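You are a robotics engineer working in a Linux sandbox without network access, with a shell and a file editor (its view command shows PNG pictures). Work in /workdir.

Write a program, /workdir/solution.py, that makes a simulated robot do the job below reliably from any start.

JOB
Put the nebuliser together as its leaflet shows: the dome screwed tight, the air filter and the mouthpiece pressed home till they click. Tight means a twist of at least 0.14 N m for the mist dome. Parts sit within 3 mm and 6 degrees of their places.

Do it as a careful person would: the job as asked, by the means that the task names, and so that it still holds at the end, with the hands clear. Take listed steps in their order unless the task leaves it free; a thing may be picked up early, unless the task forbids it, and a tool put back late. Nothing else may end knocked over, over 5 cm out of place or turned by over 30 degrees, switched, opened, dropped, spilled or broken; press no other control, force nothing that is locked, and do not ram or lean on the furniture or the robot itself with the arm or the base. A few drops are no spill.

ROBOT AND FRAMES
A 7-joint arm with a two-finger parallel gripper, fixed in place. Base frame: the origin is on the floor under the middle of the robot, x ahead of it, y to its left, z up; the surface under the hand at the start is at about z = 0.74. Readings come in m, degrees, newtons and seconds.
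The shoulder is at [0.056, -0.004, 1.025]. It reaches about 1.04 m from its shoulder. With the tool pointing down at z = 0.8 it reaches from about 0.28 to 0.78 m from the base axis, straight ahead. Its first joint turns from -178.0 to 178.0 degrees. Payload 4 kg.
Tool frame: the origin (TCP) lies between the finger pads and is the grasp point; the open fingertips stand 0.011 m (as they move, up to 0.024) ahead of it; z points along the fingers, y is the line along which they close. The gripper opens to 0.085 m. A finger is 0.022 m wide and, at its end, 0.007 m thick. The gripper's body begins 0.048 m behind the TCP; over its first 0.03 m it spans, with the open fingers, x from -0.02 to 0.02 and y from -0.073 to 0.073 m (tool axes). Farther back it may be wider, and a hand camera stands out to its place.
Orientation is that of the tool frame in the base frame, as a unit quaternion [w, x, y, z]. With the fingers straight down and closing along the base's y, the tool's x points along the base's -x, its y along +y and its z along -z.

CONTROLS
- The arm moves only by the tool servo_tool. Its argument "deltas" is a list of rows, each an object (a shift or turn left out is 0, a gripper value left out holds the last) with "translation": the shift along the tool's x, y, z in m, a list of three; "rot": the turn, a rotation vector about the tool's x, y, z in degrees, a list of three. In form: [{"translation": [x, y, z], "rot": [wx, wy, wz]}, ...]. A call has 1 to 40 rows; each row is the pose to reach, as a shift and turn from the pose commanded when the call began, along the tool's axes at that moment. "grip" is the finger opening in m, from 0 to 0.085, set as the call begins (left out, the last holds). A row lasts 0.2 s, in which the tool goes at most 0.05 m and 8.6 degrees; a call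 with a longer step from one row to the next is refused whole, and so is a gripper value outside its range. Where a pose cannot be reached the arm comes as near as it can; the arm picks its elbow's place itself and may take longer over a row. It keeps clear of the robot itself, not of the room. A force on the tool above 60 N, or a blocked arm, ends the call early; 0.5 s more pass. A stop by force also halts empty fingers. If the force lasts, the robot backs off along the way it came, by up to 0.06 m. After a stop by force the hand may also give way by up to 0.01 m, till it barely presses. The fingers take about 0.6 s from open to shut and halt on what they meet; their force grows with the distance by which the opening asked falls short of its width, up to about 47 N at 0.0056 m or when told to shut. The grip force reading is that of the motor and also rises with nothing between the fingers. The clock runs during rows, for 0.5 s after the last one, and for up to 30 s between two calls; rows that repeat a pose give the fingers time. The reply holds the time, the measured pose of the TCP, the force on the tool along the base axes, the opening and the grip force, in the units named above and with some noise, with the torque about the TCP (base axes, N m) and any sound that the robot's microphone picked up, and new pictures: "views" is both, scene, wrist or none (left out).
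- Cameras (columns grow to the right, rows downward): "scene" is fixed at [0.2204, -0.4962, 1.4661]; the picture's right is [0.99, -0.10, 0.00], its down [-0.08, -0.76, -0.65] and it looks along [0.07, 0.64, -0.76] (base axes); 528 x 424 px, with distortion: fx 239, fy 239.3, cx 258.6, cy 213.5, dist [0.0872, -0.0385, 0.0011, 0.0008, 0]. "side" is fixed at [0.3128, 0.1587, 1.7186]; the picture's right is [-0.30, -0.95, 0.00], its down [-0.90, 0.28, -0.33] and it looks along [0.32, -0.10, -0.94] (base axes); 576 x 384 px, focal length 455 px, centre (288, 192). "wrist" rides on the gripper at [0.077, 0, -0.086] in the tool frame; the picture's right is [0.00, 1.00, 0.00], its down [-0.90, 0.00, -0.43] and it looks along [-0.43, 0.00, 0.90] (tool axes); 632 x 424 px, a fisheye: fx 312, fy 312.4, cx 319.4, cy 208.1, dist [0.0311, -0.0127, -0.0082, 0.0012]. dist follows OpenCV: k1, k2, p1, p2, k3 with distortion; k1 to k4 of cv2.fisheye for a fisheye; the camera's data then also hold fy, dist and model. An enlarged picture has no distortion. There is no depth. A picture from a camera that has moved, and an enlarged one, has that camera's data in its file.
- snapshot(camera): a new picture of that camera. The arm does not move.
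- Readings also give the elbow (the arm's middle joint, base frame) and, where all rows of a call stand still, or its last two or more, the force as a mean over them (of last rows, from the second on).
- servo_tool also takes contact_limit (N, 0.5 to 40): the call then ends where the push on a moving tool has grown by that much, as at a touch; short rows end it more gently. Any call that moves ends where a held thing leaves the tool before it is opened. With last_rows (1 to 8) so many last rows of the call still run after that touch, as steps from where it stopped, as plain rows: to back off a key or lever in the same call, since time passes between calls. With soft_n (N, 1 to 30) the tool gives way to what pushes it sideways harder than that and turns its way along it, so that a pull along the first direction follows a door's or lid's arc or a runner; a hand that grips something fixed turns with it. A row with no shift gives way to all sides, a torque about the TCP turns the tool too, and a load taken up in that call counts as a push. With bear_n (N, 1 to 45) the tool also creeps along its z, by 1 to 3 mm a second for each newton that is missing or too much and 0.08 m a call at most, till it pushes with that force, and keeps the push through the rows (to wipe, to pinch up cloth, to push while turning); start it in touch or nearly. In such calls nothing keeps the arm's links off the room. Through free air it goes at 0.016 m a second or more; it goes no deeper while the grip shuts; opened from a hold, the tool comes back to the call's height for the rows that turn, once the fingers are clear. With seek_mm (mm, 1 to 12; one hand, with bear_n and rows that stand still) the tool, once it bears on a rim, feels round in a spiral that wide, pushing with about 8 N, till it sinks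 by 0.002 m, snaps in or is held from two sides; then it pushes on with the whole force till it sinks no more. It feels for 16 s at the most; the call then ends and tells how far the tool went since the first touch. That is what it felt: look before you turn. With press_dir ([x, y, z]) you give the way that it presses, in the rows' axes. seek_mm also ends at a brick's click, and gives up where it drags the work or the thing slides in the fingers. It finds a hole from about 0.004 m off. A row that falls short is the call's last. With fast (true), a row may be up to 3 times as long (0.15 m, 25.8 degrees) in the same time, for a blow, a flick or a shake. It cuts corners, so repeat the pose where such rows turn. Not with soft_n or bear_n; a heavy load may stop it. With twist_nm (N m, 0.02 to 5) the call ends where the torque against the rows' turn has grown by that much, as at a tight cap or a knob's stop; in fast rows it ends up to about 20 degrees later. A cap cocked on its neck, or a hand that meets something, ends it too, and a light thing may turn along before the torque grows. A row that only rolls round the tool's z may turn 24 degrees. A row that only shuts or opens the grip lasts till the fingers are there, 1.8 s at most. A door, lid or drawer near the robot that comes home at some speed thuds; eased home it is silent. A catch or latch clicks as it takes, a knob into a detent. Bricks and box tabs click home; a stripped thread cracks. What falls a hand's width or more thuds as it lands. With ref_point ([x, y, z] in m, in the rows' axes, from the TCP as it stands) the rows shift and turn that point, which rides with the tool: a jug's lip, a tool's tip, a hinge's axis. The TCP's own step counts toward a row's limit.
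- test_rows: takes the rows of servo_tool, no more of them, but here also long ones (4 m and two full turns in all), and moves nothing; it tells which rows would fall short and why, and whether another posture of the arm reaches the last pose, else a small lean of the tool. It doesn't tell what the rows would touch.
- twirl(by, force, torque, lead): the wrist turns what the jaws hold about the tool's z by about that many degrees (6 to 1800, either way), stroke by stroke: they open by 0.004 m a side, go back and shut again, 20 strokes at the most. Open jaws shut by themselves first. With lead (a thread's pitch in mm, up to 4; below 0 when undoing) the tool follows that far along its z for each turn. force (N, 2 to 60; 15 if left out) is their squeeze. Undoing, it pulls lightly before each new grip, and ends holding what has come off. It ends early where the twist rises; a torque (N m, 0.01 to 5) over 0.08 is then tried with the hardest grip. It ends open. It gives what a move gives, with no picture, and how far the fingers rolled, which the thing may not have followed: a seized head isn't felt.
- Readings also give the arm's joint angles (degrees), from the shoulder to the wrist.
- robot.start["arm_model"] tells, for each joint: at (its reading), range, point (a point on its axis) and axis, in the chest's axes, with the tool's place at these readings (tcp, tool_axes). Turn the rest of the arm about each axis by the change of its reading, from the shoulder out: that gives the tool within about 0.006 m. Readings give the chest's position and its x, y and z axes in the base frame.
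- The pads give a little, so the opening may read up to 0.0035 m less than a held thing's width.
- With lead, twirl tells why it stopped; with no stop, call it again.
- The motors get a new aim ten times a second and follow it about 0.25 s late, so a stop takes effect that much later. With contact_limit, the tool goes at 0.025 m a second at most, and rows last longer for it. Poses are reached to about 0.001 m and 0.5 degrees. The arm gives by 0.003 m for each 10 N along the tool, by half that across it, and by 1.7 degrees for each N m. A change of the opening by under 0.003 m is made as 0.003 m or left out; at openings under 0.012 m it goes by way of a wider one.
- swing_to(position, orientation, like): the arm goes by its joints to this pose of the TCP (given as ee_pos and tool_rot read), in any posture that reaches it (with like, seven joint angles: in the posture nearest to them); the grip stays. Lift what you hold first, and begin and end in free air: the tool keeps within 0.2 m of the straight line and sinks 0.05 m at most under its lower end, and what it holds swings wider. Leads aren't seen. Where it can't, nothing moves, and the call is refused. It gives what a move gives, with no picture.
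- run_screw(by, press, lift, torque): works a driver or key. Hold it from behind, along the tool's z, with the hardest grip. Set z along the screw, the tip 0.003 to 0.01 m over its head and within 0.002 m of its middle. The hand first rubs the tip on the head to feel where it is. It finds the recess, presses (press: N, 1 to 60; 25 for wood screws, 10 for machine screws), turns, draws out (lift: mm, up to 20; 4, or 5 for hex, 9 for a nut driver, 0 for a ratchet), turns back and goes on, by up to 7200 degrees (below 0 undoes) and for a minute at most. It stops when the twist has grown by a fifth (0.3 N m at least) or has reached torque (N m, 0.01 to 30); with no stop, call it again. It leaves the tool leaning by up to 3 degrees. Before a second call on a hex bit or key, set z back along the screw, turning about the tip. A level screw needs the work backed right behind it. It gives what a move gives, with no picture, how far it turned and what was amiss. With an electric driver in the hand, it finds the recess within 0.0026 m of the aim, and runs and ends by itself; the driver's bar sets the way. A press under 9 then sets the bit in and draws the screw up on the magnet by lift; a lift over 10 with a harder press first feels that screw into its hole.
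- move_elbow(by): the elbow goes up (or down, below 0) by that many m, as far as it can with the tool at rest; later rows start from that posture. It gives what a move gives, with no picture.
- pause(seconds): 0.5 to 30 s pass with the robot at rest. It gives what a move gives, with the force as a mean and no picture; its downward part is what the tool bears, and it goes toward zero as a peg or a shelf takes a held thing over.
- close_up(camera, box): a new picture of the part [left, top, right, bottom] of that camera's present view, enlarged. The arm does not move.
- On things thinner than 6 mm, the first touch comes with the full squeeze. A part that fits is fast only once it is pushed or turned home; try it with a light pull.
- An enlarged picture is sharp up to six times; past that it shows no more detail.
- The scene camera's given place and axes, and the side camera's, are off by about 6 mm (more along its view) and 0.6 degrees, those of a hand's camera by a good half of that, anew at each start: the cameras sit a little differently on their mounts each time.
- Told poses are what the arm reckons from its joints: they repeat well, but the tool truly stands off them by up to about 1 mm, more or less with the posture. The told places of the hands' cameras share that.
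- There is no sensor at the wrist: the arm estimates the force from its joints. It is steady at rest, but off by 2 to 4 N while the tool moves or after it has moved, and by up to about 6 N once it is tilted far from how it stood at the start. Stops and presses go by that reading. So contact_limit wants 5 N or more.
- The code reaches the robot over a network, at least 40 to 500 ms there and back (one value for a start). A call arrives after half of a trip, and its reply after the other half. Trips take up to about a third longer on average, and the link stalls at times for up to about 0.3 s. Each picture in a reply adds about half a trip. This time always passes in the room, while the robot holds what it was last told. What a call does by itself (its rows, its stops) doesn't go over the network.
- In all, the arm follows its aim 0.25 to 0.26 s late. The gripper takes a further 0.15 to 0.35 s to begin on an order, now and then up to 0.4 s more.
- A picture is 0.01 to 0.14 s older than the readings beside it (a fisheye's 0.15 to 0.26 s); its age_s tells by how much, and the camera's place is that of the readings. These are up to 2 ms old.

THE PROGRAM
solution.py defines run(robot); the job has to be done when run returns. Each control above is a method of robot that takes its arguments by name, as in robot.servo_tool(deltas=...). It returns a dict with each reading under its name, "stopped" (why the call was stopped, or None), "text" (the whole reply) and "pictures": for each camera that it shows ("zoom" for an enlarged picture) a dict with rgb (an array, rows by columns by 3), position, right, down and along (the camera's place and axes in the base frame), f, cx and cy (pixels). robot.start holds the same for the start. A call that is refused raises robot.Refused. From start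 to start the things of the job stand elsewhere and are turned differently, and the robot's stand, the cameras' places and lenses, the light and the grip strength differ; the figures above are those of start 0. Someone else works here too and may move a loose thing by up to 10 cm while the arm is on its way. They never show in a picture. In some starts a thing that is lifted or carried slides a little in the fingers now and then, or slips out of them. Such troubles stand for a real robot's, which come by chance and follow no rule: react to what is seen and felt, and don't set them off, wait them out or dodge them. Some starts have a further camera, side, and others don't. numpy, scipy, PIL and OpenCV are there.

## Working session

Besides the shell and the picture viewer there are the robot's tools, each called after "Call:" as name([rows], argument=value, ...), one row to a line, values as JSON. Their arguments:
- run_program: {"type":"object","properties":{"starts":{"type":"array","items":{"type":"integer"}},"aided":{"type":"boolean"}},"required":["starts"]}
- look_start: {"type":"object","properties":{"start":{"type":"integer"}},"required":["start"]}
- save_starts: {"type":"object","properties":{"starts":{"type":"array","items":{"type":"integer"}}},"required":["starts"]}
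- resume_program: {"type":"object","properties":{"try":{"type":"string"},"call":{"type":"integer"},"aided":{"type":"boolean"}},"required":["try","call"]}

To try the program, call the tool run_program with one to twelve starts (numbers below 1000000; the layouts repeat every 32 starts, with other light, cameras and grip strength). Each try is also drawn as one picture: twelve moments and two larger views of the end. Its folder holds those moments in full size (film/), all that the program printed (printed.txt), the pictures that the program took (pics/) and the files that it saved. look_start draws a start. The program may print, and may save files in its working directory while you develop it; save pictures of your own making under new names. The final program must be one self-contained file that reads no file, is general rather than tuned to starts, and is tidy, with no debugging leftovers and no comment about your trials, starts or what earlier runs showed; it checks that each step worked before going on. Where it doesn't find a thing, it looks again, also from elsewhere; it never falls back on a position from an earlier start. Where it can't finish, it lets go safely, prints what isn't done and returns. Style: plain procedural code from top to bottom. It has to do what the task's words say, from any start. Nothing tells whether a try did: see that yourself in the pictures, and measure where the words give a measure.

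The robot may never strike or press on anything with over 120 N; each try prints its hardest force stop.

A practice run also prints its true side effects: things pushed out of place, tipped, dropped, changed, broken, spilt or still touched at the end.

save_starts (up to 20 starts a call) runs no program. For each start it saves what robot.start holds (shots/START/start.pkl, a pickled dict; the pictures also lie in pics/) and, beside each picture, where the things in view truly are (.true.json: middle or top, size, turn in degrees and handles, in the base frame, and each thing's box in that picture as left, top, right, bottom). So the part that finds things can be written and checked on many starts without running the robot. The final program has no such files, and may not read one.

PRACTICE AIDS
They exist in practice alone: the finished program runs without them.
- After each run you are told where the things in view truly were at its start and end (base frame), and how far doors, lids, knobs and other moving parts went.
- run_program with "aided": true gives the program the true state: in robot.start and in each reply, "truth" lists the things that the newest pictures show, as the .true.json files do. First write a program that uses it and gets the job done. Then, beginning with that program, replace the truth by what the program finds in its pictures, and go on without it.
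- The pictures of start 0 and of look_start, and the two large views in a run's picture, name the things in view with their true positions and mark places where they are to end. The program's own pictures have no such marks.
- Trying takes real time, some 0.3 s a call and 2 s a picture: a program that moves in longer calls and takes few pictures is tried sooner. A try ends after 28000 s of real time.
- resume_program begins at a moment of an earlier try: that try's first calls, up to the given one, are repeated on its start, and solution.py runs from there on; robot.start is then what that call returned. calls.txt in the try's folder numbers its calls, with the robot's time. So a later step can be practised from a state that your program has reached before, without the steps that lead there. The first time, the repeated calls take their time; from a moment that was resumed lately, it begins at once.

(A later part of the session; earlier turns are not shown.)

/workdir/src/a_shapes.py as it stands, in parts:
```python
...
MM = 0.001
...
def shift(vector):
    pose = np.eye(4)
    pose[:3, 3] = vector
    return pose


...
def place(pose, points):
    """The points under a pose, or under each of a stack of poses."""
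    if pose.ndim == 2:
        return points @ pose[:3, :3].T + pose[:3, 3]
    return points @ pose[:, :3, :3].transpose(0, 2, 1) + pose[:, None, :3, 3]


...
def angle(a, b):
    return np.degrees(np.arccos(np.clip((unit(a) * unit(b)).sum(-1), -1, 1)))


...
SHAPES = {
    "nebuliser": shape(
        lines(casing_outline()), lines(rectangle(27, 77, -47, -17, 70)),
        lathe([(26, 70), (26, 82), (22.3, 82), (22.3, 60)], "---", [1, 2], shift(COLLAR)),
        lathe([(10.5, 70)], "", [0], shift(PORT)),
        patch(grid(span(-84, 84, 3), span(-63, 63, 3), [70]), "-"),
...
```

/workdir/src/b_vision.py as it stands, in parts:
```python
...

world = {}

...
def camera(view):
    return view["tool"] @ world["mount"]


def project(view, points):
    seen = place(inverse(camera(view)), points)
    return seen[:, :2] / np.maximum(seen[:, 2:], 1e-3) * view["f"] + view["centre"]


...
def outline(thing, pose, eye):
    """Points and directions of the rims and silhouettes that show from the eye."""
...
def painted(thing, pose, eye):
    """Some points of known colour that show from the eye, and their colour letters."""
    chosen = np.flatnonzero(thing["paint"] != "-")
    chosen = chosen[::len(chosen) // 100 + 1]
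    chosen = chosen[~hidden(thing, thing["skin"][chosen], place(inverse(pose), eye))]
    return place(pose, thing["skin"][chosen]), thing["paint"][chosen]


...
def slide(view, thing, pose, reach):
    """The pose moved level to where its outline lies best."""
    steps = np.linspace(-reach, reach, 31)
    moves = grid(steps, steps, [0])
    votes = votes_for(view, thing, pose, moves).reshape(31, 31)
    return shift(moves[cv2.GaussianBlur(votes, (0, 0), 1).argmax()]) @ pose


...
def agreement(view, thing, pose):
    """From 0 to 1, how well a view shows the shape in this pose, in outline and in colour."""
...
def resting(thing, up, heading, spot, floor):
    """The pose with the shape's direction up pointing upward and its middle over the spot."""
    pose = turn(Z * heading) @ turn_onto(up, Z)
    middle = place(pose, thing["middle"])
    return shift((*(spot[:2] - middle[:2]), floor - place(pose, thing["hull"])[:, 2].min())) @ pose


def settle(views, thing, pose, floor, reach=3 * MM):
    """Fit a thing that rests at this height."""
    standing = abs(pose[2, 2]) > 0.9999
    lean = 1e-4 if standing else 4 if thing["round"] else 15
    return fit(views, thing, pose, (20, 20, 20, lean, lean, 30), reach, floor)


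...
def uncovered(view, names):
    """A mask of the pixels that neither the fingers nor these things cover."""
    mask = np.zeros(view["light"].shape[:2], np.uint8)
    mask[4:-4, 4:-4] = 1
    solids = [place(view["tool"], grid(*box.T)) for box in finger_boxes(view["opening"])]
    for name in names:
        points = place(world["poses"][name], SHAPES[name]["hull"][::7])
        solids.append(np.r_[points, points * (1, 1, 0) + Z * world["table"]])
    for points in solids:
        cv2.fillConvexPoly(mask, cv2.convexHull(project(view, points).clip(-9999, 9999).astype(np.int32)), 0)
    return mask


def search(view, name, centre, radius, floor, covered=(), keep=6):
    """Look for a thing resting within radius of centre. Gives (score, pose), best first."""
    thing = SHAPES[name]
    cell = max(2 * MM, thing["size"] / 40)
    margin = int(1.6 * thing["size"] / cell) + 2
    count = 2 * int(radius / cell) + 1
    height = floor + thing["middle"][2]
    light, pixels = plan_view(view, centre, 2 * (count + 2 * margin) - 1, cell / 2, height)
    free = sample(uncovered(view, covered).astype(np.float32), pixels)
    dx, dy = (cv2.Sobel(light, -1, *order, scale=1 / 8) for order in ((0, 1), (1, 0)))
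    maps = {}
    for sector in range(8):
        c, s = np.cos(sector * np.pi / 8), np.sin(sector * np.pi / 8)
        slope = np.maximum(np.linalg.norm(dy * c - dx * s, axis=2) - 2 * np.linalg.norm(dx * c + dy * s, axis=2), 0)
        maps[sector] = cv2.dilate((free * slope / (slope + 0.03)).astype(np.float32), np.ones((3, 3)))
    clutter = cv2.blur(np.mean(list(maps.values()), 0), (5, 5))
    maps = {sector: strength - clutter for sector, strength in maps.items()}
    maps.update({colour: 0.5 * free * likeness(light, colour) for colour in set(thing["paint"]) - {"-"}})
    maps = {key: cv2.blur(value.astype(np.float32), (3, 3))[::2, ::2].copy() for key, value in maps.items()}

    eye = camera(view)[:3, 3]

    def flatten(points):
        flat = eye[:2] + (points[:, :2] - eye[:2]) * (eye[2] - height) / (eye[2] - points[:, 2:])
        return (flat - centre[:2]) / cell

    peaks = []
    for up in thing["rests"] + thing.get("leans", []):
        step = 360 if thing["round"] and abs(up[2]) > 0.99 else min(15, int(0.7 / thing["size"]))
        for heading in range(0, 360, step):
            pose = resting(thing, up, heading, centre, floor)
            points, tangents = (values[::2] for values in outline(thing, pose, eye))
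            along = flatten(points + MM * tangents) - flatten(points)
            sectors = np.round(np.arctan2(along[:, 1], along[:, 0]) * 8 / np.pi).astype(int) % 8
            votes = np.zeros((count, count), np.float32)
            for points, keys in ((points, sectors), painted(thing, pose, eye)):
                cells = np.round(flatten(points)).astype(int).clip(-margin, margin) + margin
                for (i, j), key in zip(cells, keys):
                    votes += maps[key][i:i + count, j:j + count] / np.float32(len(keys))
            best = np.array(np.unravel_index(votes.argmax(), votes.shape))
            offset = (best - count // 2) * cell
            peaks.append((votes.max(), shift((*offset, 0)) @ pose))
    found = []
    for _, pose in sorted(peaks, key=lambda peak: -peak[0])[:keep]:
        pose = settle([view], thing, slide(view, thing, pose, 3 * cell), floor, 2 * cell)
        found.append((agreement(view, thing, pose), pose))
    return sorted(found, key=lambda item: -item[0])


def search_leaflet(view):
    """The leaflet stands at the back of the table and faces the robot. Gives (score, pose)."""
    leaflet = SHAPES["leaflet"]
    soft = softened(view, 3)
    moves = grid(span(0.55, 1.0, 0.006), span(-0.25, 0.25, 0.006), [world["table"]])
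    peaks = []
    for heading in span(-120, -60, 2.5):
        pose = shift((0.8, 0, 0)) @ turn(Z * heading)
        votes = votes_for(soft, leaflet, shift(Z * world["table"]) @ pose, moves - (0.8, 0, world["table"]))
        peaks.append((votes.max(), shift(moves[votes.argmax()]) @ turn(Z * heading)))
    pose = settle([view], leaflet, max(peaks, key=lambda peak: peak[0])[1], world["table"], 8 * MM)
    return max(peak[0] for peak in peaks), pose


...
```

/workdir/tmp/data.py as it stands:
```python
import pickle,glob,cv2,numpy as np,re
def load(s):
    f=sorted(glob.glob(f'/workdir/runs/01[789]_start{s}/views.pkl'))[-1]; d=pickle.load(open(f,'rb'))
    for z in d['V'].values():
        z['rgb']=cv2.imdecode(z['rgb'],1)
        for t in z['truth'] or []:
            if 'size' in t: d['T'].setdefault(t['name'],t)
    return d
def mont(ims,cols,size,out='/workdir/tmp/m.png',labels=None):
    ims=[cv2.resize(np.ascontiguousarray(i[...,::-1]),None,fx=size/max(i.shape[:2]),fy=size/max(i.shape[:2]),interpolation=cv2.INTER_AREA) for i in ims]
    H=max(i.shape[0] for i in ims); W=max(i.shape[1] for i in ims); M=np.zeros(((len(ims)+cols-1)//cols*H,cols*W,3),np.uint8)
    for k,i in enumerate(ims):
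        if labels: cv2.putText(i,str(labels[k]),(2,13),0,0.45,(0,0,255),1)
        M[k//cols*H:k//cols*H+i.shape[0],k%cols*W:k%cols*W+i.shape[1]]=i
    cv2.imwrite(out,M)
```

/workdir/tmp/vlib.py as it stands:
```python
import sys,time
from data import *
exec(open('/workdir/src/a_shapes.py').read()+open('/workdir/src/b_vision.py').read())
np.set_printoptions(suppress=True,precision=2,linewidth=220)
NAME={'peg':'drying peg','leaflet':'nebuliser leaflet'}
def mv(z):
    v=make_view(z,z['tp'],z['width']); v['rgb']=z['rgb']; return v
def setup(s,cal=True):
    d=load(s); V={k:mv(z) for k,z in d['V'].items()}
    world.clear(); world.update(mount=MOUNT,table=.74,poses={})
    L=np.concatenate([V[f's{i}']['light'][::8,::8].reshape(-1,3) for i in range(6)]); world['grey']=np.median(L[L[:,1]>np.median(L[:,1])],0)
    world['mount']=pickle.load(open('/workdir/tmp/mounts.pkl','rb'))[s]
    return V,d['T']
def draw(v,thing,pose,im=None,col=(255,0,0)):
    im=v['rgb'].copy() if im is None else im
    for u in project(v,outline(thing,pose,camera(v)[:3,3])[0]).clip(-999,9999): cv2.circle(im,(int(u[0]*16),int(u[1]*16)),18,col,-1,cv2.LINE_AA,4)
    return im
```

View /workdir/tmp/m.png

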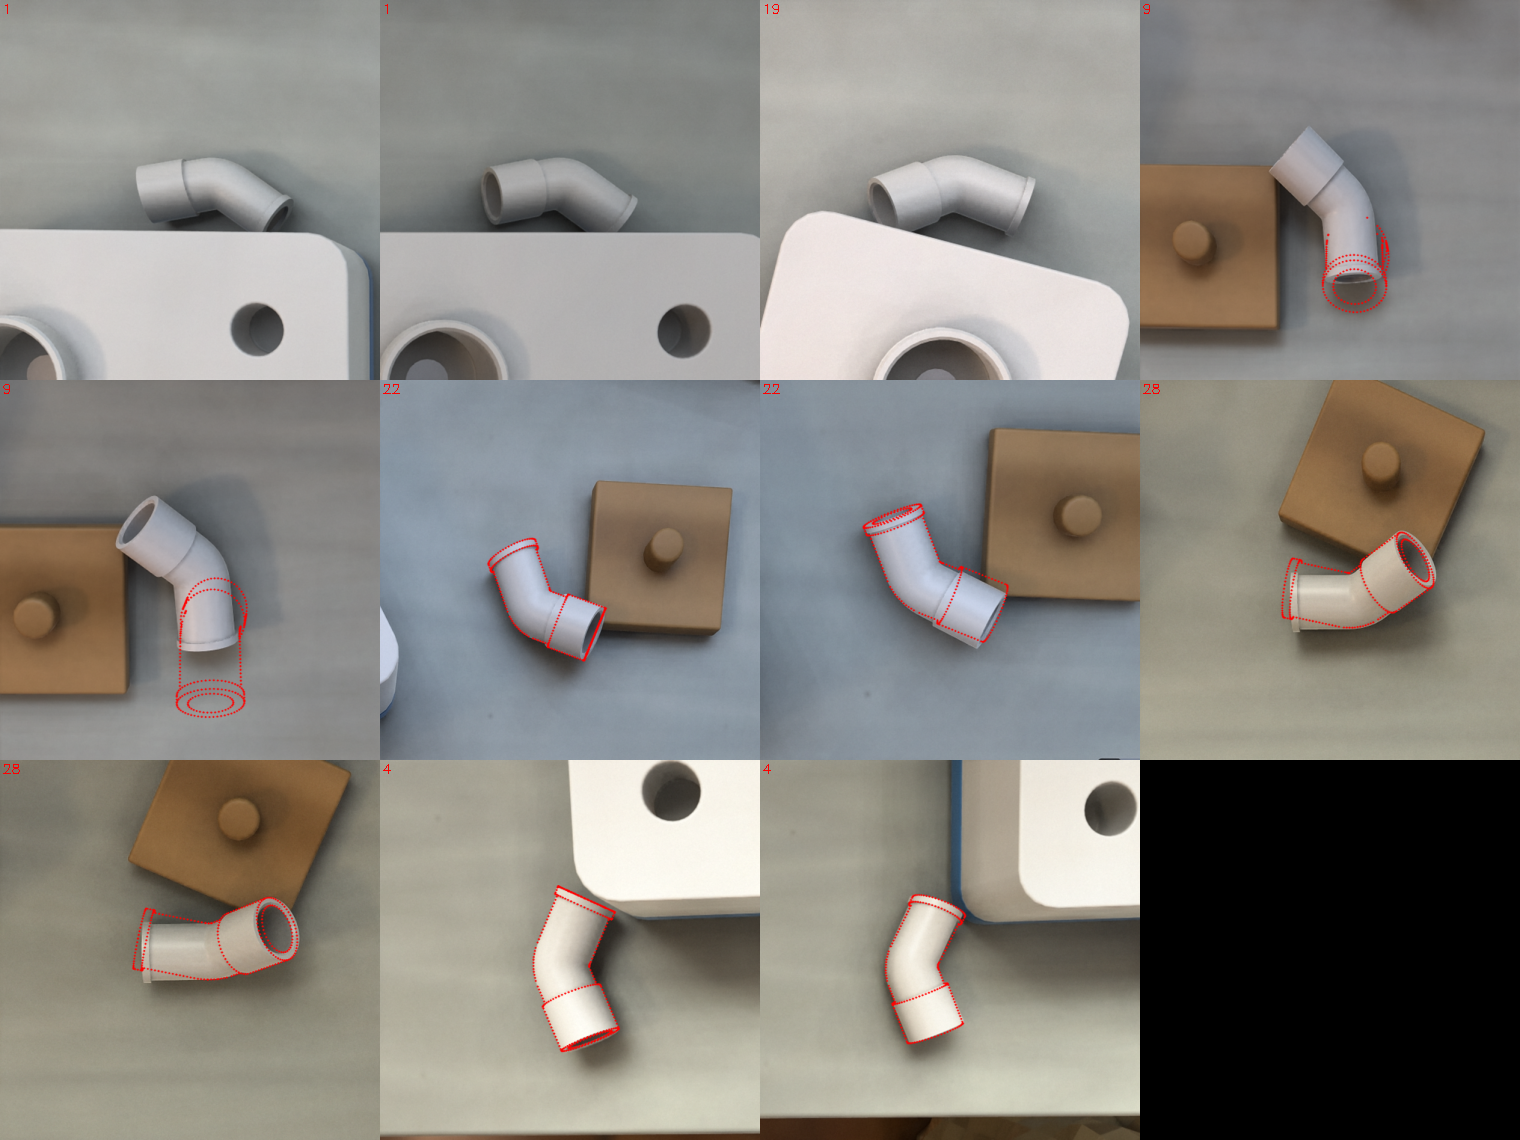

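```bash
cd /workdir; python - <<'E'
import re
s=open('src/b_vision.py').read()
old=s[s.index("    peaks = []\n    for up in thing[\"rests\"] + thing.get"):s.index("def search_leaflet")]
new='''    peaks = []
    for up in ups:
        step = 360 if thing["round"] and abs(up[2]) > 0.99 else min(15, int(0.7 / thing["size"]))
        tried = []
        for heading in range(0, 360, step):
            pose = resting(thing, up, heading, centre, floor)
            points, tangents = (values[::2] for values in outline(thing, pose, eye))
            along = flatten(points + MM * tangents) - flatten(points)
            sectors = np.round(np.arctan2(along[:, 1], along[:, 0]) * 8 / np.pi).astype(int) % 8
            votes = np.zeros((count, count), np.float32)
            for points, keys in ((points, sectors), painted(thing, pose, eye)):
                cells = np.round(flatten(points)).astype(int).clip(-margin, margin) + margin
                for (i, j), key in zip(cells, keys):
                    votes += maps[key][i:i + count, j:j + count] / np.float32(len(keys))
            offset = (np.array(np.unravel_index(votes.argmax(), votes.shape)) - count // 2) * cell
            tried.append((votes.max(), shift((*offset, 0)) @ pose))
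        peaks += best_first(tried)[:3]
    return [(votes, slide(view, thing, pose, 3 * cell)) for votes, pose in best_first(peaks)[:12]]


'''
s=s.replace(old,new).replace('def search(view, name, centre, radius, floor, covered=(), keep=6):\n    """Look for a thing resting within radius of centre. Gives (score, pose), best first."""','def best_first(scored):\n    return sorted(scored, key=lambda item: -item[0])\n\n\ndef guesses(view, name, ups, centre, radius, floor, covered):\n    """Rough poses of a thing that rests within radius of centre with one of these sides up."""')
open('src/b_vision.py','w').write(s)
E
cd tmp; cat > t6.py <<'E'
from vlib import *
cv2.setNumThreads(1)
def middle(v,z):
    c=camera(v); d=c[:3,:3]@np.r_[(316-v['centre'])/v['f'],1]; return c[:3,3]+d*(z-c[2,3])/d[2]
name='mouthpiece'; th=SHAPES[name]
for s in map(int,sys.argv[1:]):
    V,T=setup(s); S=[V[f's{i}'] for i in range(6)]; world['poses']=pickle.load(open(f'poses{s}.pkl','rb')); del world['poses'][name]
    t0=time.time(); F=[]
    for i,v in enumerate(S):
        for vo,p in guesses(v,name,th['rests'],middle(v,.76),.2,.74,list(world['poses'])):
            p=settle([v],th,p,.74,4*MM); F.append((agreement(v,th,p),vo,i,np.linalg.norm(place(p,th['middle'])[:2]-T[name]['centre'][:2]),place(p,th['middle'])))
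    g=[f for f in F if f[3]<.03] or [(0,0,0,0,0)]; b=[f for f in F if f[3]>=.03]
    print(s,'agree %.2f/%.2f'%(max(f[0] for f in g),max(f[0] for f in b)),'votes %.2f/%.2f'%(max(f[1] for f in g),max(f[1] for f in b)),'n',len(g),best_first(b)[0][4],'%.0fs'%(time.time()-t0),flush=True)
E
export OMP_NUM_THREADS=1; (python t6.py $(seq 0 2 31) > o0.txt &  python t6.py $(seq 1 2 31) > o1.txt; wait); cat o0.txt o1.txt | sort -n
```

```text
0 agree 0.67/0.42 votes 0.73/0.75 n 11 [0.59 0.01 0.75] 8s
1 agree 0.31/0.48 votes 0.68/0.79 n 4 [0.65 0.33 0.75] 8s
2 agree 0.75/0.49 votes 0.68/0.75 n 6 [ 0.65 -0.1   0.75] 8s
3 agree 0.45/0.55 votes 0.73/0.77 n 5 [ 0.7  -0.4   0.76] 8s
4 agree 0.71/0.46 votes 0.78/0.76 n 13 [ 0.74 -0.    0.77] 8s
5 agree 0.72/0.47 votes 0.70/0.74 n 11 [ 0.79 -0.35  0.76] 8s
6 agree 0.72/0.51 votes 0.76/0.76 n 11 [0.64 0.09 0.76] 8s
7 agree 0.71/0.49 votes 0.72/0.75 n 8 [ 0.88 -0.33  0.75] 7s
8 agree 0.76/0.52 votes 0.80/0.76 n 9 [0.6  0.28 0.76] 7s
9 agree 0.68/0.48 votes 0.73/0.75 n 4 [ 0.74 -0.37  0.76] 8s
10 agree 0.75/0.50 votes 0.69/0.78 n 4 [0.6  0.33 0.75] 8s
11 agree 0.74/0.41 votes 0.73/0.77 n 22 [ 0.61 -0.17  0.77] 8s
12 agree 0.77/0.47 votes 0.78/0.75 n 15 [ 0.94 -0.35  0.75] 8s
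13 agree 0.70/0.49 votes 0.78/0.77 n 18 [ 0.62 -0.3   0.76] 9s
14 agree 0.75/0.39 votes 0.74/0.75 n 12 [ 0.5  -0.31  0.76] 8s
15 agree 0.76/0.52 votes 0.67/0.76 n 2 [0.65 0.32 0.76] 8s
16 agree 0.70/0.59 votes 0.80/0.83 n 7 [ 0.69 -0.35  0.76] 8s
17 agree 0.76/0.55 votes 0.76/0.78 n 15 [0.6  0.28 0.75] 8s
18 agree 0.72/0.55 votes 0.75/0.76 n 9 [ 0.54 -0.05  0.76] 8s
19 agree 0.47/0.46 votes 0.67/0.75 n 4 [0.65 0.42 0.76] 8s
20 agree 0.71/0.49 votes 0.77/0.75 n 15 [0.55 0.03 0.75] 8s
21 agree 0.78/0.51 votes 0.69/0.77 n 3 [0.65 0.33 0.75] 7s
22 agree 0.57/0.43 votes 0.77/0.76 n 29 [ 0.65 -0.02  0.76] 7s
23 agree 0.74/0.46 votes 0.74/0.76 n 23 [0.65 0.36 0.76] 7s
24 agree 0.77/0.44 votes 0.77/0.72 n 13 [ 0.49 -0.31  0.75] 7s
25 agree 0.77/0.52 votes 0.78/0.76 n 29 [ 0.73 -0.35  0.76] 8s
26 agree 0.73/0.41 votes 0.84/0.75 n 33 [0.59 0.31 0.76] 7s
27 agree 0.78/0.55 votes 0.79/0.77 n 15 [0.6  0.32 0.75] 8s
28 agree 0.40/0.49 votes 0.68/0.77 n 6 [0.78 0.05 0.75] 7s
29 agree 0.68/0.49 votes 0.75/0.76 n 6 [0.65 0.27 0.76] 8s
30 agree 0.64/0.48 votes 0.79/0.76 n 7 [0.55 0.28 0.75] 7s
31 agree 0.69/0.47 votes 0.75/0.78 n 7 [ 0.45 -0.22  0.76] 6s
```

```bash
cd /workdir/tmp; export OMP_NUM_THREADS=1; cat > t5.py <<'E'
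from vlib import *
ims=[];lab=[]
for s,i in [(1,3),(3,2),(16,2),(28,2),(19,3),(17,4)]:
    V,T=setup(s); v=V[f's{i}']; im=v['rgb'].copy()
    u=project(v,np.array([T['mouthpiece']['centre']]))[0]; cv2.circle(im,tuple(int(a) for a in u),50,(255,0,0),1)
    ims.append(im); lab.append(s)
mont(ims,3,632,labels=lab)
E
python t5.py
```

```text
(no output)
```

View /workdir/tmp/m.png

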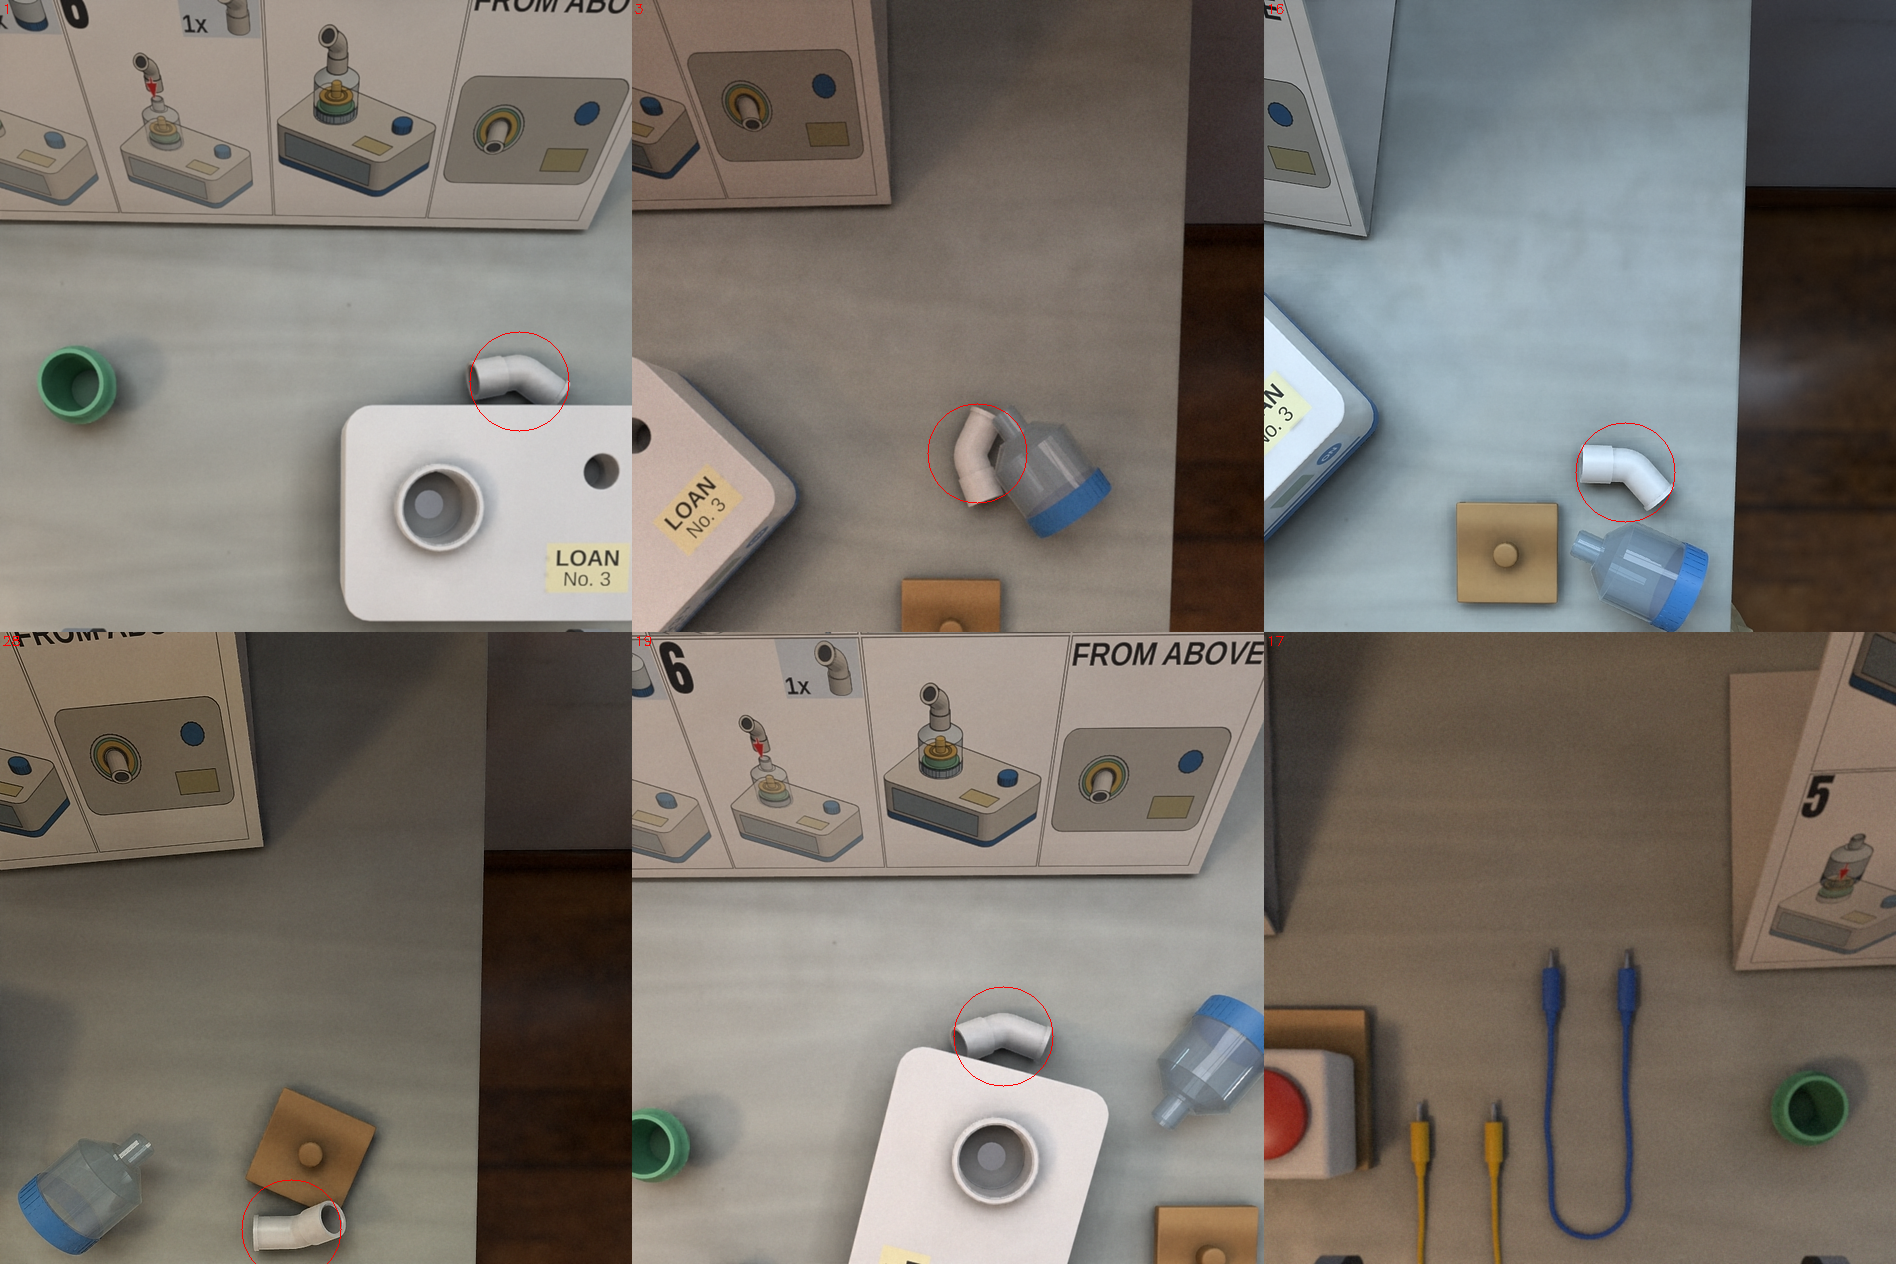

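```bash
cd /workdir; python - <<'E'
s=open('src/b_vision.py').read()
s=s.replace('''    maps = {key: cv2.blur(value''','''    if "w" in maps:
        disc = cv2.getStructuringElement(cv2.MORPH_ELLIPSE, (31, 31))
        maps["w"] *= np.minimum(cv2.morphologyEx(light.mean(2), cv2.MORPH_TOPHAT, disc) / 0.15, 1)
    maps = {key: cv2.blur(value''')
open('src/b_vision.py','w').write(s)
E
cd tmp; sed -i "s/list(world\['poses'\])):/list(world['poses'])[:2]):/" t6.py
export OMP_NUM_THREADS=1; (python t6.py $(seq 0 2 31) > o0.txt &  python t6.py $(seq 1 2 31) > o1.txt; wait); cat o0.txt o1.txt | sort -n
```

```text
0 agree 0.68/0.43 votes 0.62/0.74 n 19 [0.5  0.07 0.75] 8s
1 agree 0.65/0.40 votes 0.51/0.78 n 18 [ 0.5  -0.04  0.75] 7s
2 agree 0.75/0.49 votes 0.59/0.74 n 9 [ 0.91 -0.4   0.76] 7s
3 agree 0.71/0.38 votes 0.65/0.77 n 16 [ 0.72 -0.18  0.76] 6s
4 agree 0.71/0.46 votes 0.69/0.71 n 16 [ 0.73 -0.22  0.76] 5s
5 agree 0.72/0.34 votes 0.65/0.73 n 19 [ 0.67 -0.17  0.75] 5s
6 agree 0.72/0.39 votes 0.70/0.74 n 15 [ 0.59 -0.3   0.77] 6s
7 agree 0.71/0.49 votes 0.65/0.74 n 9 [ 0.88 -0.33  0.75] 6s
8 agree 0.76/0.39 votes 0.65/0.76 n 13 [ 0.72 -0.33  0.76] 7s
9 agree 0.68/0.48 votes 0.59/0.75 n 15 [ 0.78 -0.07  0.76] 8s
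10 agree 0.75/0.37 votes 0.65/0.77 n 9 [0.73 0.09 0.75] 8s
11 agree 0.74/0.41 votes 0.67/0.75 n 35 [ 0.61 -0.17  0.77] 8s
12 agree 0.77/0.45 votes 0.70/0.74 n 17 [ 0.39 -0.38  0.76] 8s
13 agree 0.70/0.52 votes 0.62/0.77 n 15 [ 0.73 -0.37  0.76] 8s
14 agree 0.75/0.39 votes 0.67/0.73 n 18 [ 0.89 -0.11  0.75] 7s
15 agree 0.76/0.41 votes 0.64/0.75 n 9 [ 0.58 -0.21  0.76] 8s
16 agree 0.70/0.49 votes 0.71/0.77 n 9 [0.55 0.18 0.75] 7s
17 agree 0.76/0.40 votes 0.71/0.77 n 18 [0.62 0.31 0.77] 7s
18 agree 0.77/0.57 votes 0.68/0.66 n 17 [ 0.54 -0.2   0.75] 7s
19 agree 0.47/0.52 votes 0.48/0.74 n 8 [ 0.73 -0.37  0.76] 7s
20 agree 0.71/0.49 votes 0.68/0.72 n 16 [0.55 0.03 0.75] 6s
21 agree 0.78/0.43 votes 0.67/0.77 n 7 [ 0.77 -0.31  0.76] 6s
22 agree 0.62/0.47 votes 0.74/0.75 n 35 [0.5  0.08 0.75] 6s
23 agree 0.74/0.30 votes 0.65/0.72 n 35 [0.61 0.41 0.76] 6s
24 agree 0.77/0.45 votes 0.69/0.71 n 14 [ 0.58 -0.11  0.76] 6s
25 agree 0.77/0.46 votes 0.73/0.76 n 29 [ 0.49 -0.15  0.77] 6s
26 agree 0.73/0.29 votes 0.79/0.75 n 36 [0.58 0.47 0.76] 7s
27 agree 0.78/0.45 votes 0.73/0.77 n 17 [ 0.63 -0.34  0.76] 6s
28 agree 0.69/0.35 votes 0.71/0.76 n 18 [0.61 0.41 0.76] 5s
29 agree 0.68/0.51 votes 0.70/0.76 n 17 [ 0.88 -0.36  0.75] 5s
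30 agree 0.64/0.40 votes 0.70/0.75 n 9 [ 0.6  -0.36  0.75] 5s
31 agree 0.73/0.51 votes 0.69/0.77 n 29 [ 0.7  -0.15  0.76] 5s
```

```bash
cd /workdir/tmp; export OMP_NUM_THREADS=1; cat > t5.py <<'E'
from vlib import *
def middle(v,z):
    c=camera(v); d=c[:3,:3]@np.r_[(316-v['centre'])/v['f'],1]; return c[:3,3]+d*(z-c[2,3])/d[2]
ims=[];lab=[];name='mouthpiece'; th=SHAPES[name]
for s in [1,19]:
  V,T=setup(s);world['poses']=pickle.load(open(f'poses{s}.pkl','rb'))
  for i in range(6):
    v=V[f's{i}']; im=v['rgb'].copy()
    G=guesses(v,name,th['rests'],middle(v,.76),.2,.74,list(world['poses'])[:2])
    for vo,p in G[:4]: draw(v,th,p,im)
    ims.append(im); lab.append(f'{s} '+' '.join('%.2f'%g[0] for g in G[:4]))
mont(ims,4,480,labels=lab)
E
python t5.py
```

```text
(no output)
```

View /workdir/tmp/m.png

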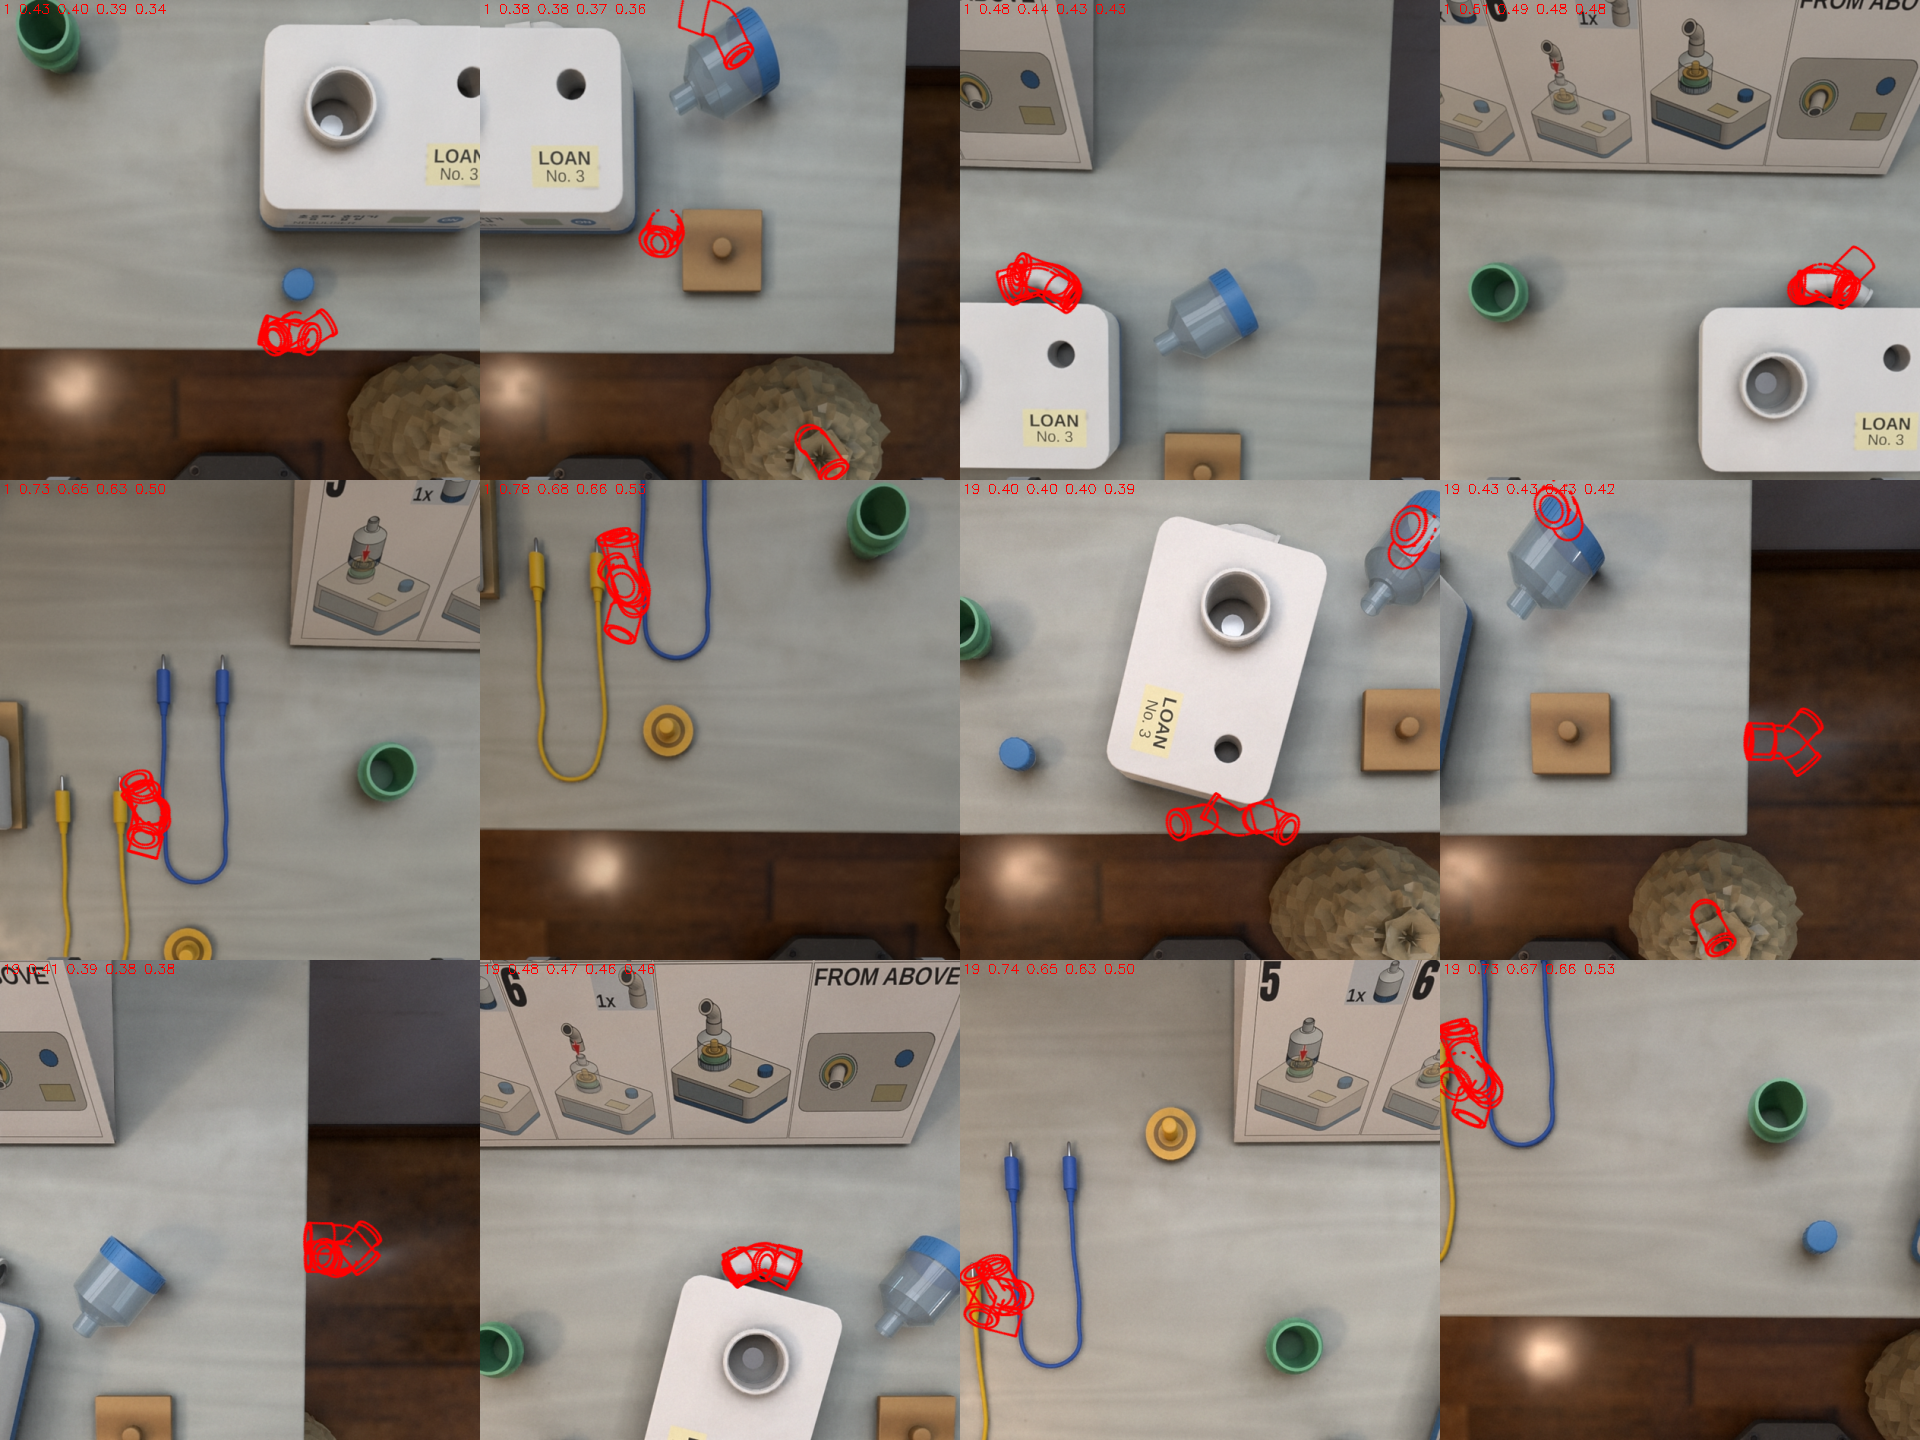

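```bash
cd /workdir; python - <<'E'
s=open('src/b_vision.py').read()
s=s.replace('''    return [(votes, slide(view, thing, pose, 3 * cell)) for votes, pose in best_first(peaks)[:12]]

''','''    return [slide(view, thing, pose, 3 * cell) for _, pose in best_first(peaks)[:14]]


def score(views, name, pose):
    return np.mean([agreement(view, SHAPES[name], pose) for view in views])


def search(views, name, centre, radius, floor, thorough=True):
    """Look for a thing resting within radius of centre. Gives (score, pose), best first."""
    thing = SHAPES[name]
    ups = thing["rests"] + (thing.get("leans", []) if thorough else [])
    covered = [other for other in ("leaflet", "nebuliser") if other in world["poses"] and other != name]
    found = []
    for view in views:
        for pose in guesses(view, name, ups, centre, radius, floor, covered if floor == TABLE else []):
            pose = settle(views, thing, pose, floor, 4 * MM)
            found.append((score(views, name, pose), pose))
    found = best_first(found)
    poses = [settle(views, thing, pose, floor) for _, pose in found[:3]]
    return best_first(found + [(score(views, name, pose), pose) for pose in poses])

''')
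s=s.replace('world["table"]','TABLE').replace("world = {}","TABLE = 0.74\n\nworld = {}")
open('src/b_vision.py','w').write(s)
E
cd tmp; cat > t7.py <<'E'
from vlib import *
cv2.setNumThreads(1)
for s in map(int,sys.argv[1:]):
    V,T=setup(s); world['poses']=pickle.load(open(f'poses{s}.pkl','rb')); line=f'{s}'; ims=[]
    for name in ['mouthpiece','mist dome']:
        th=SHAPES[name]; vs=[V[k] for k in V if k.startswith(name)]; t0=time.time()
        if not vs: line+=' | none'; continue
        F=search(vs,name,np.array(T[name]['centre']),.04,.74); p=F[0][1]; world['poses'][name]=p
        oth=[f[0] for f in F if angle(f[1][:3,2],p[:3,2])>25]+[0]
        line+=f' | {len(vs)} {F[0][0]:.2f}/{oth[0]:.2f} err {(place(p,th["middle"])-T[name]["centre"])*1000} tilt {angle(p[:3,2],Z):.0f}/{T[name]["tilt"]} {time.time()-t0:.0f}s'
        if name=='mouthpiece': pickle.dump([draw(v,th,p) for v in vs],open(f'im{s}.pkl','wb'))
    for name,o in [('mouthpiece','mist dome'),('mist dome','drying peg')]:
        vs=[V[k] for k in V if k.startswith(o)]
        if vs: line+=' neg %.2f'%search(vs,name,np.array(T[o]['centre']),.02,.74)[0][0]
    print(line,flush=True); pickle.dump(world['poses'],open(f'poses{s}.pkl','wb'))
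E
export OMP_NUM_THREADS=1; (python t7.py $(seq 0 2 31) > o0.txt &  python t7.py $(seq 1 2 31) > o1.txt; wait); cat o0.txt o1.txt | sort -n
```

```text
0 | 2 0.82/0.43 err [-1.72 -1.1   1.13] tilt 95/95 3s | 2 0.76/0.10 err [0.28 1.41 0.26] tilt 90/90 1s neg 0.31 neg 0.00
1 | 2 0.53/0.32 err [-0.53 -0.17  1.47] tilt 94/95 3s | 1 0.69/0.07 err [1.54 1.63 0.3 ] tilt 90/90 0s neg 0.46 neg 0.00
2 | 2 0.84/0.54 err [ 2.16 -0.28  1.75] tilt 95/95 3s | 2 0.71/0.12 err [0.51 2.05 0.43] tilt 90/90 1s neg 0.33
3 | 2 0.64/0.41 err [ 1.04 -2.83  0.92] tilt 94/95 3s | 2 0.65/0.09 err [-1.73 -1.78 -0.32] tilt 91/90 1s neg 0.42 neg 0.00
4 | 2 0.74/0.47 err [1.02 0.48 1.03] tilt 94/95 3s | 1 0.80/0.19 err [-2.52  2.42  0.34] tilt 92/90 0s neg 0.43
5 | 2 0.77/0.51 err [ 1.68 -0.7   1.17] tilt 94/95 3s | 2 0.67/0.16 err [-1.63  0.07  0.21] tilt 91/90 1s neg 0.35 neg 0.01
6 | 2 0.80/0.44 err [-2.84  0.24  1.54] tilt 95/95 4s | 2 0.70/0.24 err [-0.35  0.    0.46] tilt 90/90 1s neg 0.33
7 | 2 0.71/0.44 err [2.03 1.56 1.07] tilt 95/95 3s | 1 0.70/0.24 err [-1.87  2.    0.11] tilt 91/90 0s neg 0.50 neg 0.02
8 | 2 0.75/0.45 err [-4.28  1.36  1.52] tilt 95/95 3s | 1 0.73/0.17 err [-1.31  2.02  0.24] tilt 90/90 0s neg 0.40
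9 | 2 0.75/0.45 err [-4.28  1.71  1.45] tilt 107/108 4s | 1 0.78/0.34 err [-1.48  0.86  0.11] tilt 90/90 0s neg 0.33
10 | 2 0.76/0.48 err [-2.76 -0.32  2.26] tilt 94/95 3s | 2 0.75/0.25 err [-0.09  0.02  0.23] tilt 90/90 1s neg 0.31 neg 0.00
11 | 2 0.79/0.49 err [ 0.53 -0.1   2.02] tilt 96/95 3s | 2 0.64/0.07 err [-1.16  0.36  0.  ] tilt 90/90 1s neg 0.28 neg 0.05
12 | 1 0.82/0.55 err [2.64 0.88 1.37] tilt 92/95 1s | 2 0.73/0.24 err [ 0.06 -0.08 -0.02] tilt 90/90 1s neg 0.31
13 | 2 0.74/0.44 err [-1.7  -1.63  0.99] tilt 95/95 3s | 2 0.79/0.07 err [-0.5   0.53  0.18] tilt 91/90 1s neg 0.35
14 | 2 0.68/0.44 err [-1.54 -0.6   1.6 ] tilt 95/95 3s | 1 0.68/0.13 err [ 0.1  -2.54  0.16] tilt 91/90 0s neg 0.39 neg 0.02
15 | 2 0.82/0.50 err [-3.58  0.21  1.06] tilt 93/96 4s | 2 0.73/0.21 err [-0.63  0.16  0.08] tilt 91/90 1s neg 0.38
16 | 2 0.74/0.49 err [-3.8 -1.3  1.2] tilt 94/95 3s | 2 0.70/0.13 err [-1.21  0.44  0.35] tilt 90/90 1s neg 0.37
17 | 2 0.80/0.41 err [-3.03  1.87  1.2 ] tilt 93/95 3s | 1 0.71/0.28 err [-1.74  0.05  0.09] tilt 90/90 0s neg 0.31
18 | 2 0.77/0.51 err [-3.87  3.9   1.79] tilt 95/95 3s | 2 0.74/0.08 err [-1.38  0.16  0.27] tilt 91/90 1s neg 0.31 neg 0.00
19 | 1 0.64/0.51 err [-2.34 -2.25  0.03] tilt 107/109 2s | 2 0.78/0.10 err [-0.06  0.07  0.25] tilt 90/90 1s neg 0.36 neg 0.00
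20 | 2 0.77/0.44 err [ 0.91 -1.39  1.17] tilt 95/95 3s | 2 0.75/0.17 err [-1.42 -1.29  0.13] tilt 91/90 1s neg 0.31
21 | 2 0.69/0.41 err [-2.   -3.63  1.07] tilt 93/95 3s | 1 0.67/0.05 err [-1.41 -1.    0.3 ] tilt 90/90 0s neg 0.50 neg 0.00
22 | 2 0.79/0.43 err [1.29 3.68 0.72] tilt 111/111 4s | 2 0.76/0.15 err [-0.5   2.85  0.31] tilt 90/90 1s neg 0.43 neg 0.00
23 | 2 0.81/0.48 err [-2.38 -3.1   1.22] tilt 95/95 4s | 2 0.78/0.16 err [-0.93 -0.32  0.24] tilt 90/90 1s neg 0.33
24 | 2 0.79/0.43 err [-1.93 -2.44  1.1 ] tilt 93/95 5s | 2 0.69/0.07 err [-1.01  0.14  0.21] tilt 90/90 1s neg 0.34 neg 0.20
25 | 2 0.79/0.52 err [-2.22  2.61  0.69] tilt 94/95 5s | 1 0.77/0.33 err [-1.3  -0.06  0.11] tilt 91/90 1s neg 0.49 neg 0.02
26 | 2 0.83/0.36 err [-1.63  3.7   1.26] tilt 94/95 3s | 2 0.71/0.12 err [-1.74  1.15 -0.09] tilt 91/90 1s neg 0.33 neg 0.00
27 | 2 0.73/0.54 err [ 1.38 -3.17  1.8 ] tilt 94/95 4s | 2 0.70/0.18 err [-0.62 -1.18 -0.11] tilt 91/90 1s neg 0.41 neg 0.00
28 | 2 0.84/0.48 err [0.79 1.12 1.04] tilt 126/127 3s | 2 0.62/0.25 err [ 0.74 -0.68 -0.04] tilt 91/90 1s neg 0.35 neg 0.01
29 | 2 0.85/0.52 err [1.52 1.61 1.69] tilt 95/95 3s | 2 0.65/0.04 err [-0.7   0.36  0.3 ] tilt 90/90 1s neg 0.30
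30 | 2 0.69/0.39 err [1.24 0.88 2.15] tilt 95/95 3s | 2 0.62/0.02 err [-0.68  0.25  0.58] tilt 90/90 1s neg 0.33
31 | 2 0.79/0.47 err [-1.82 -2.48  1.3 ] tilt 96/95 4s | 1 0.63/0.01 err [-1.49 -0.05  0.15] tilt 90/90 0s neg 0.43 neg 0.02
```

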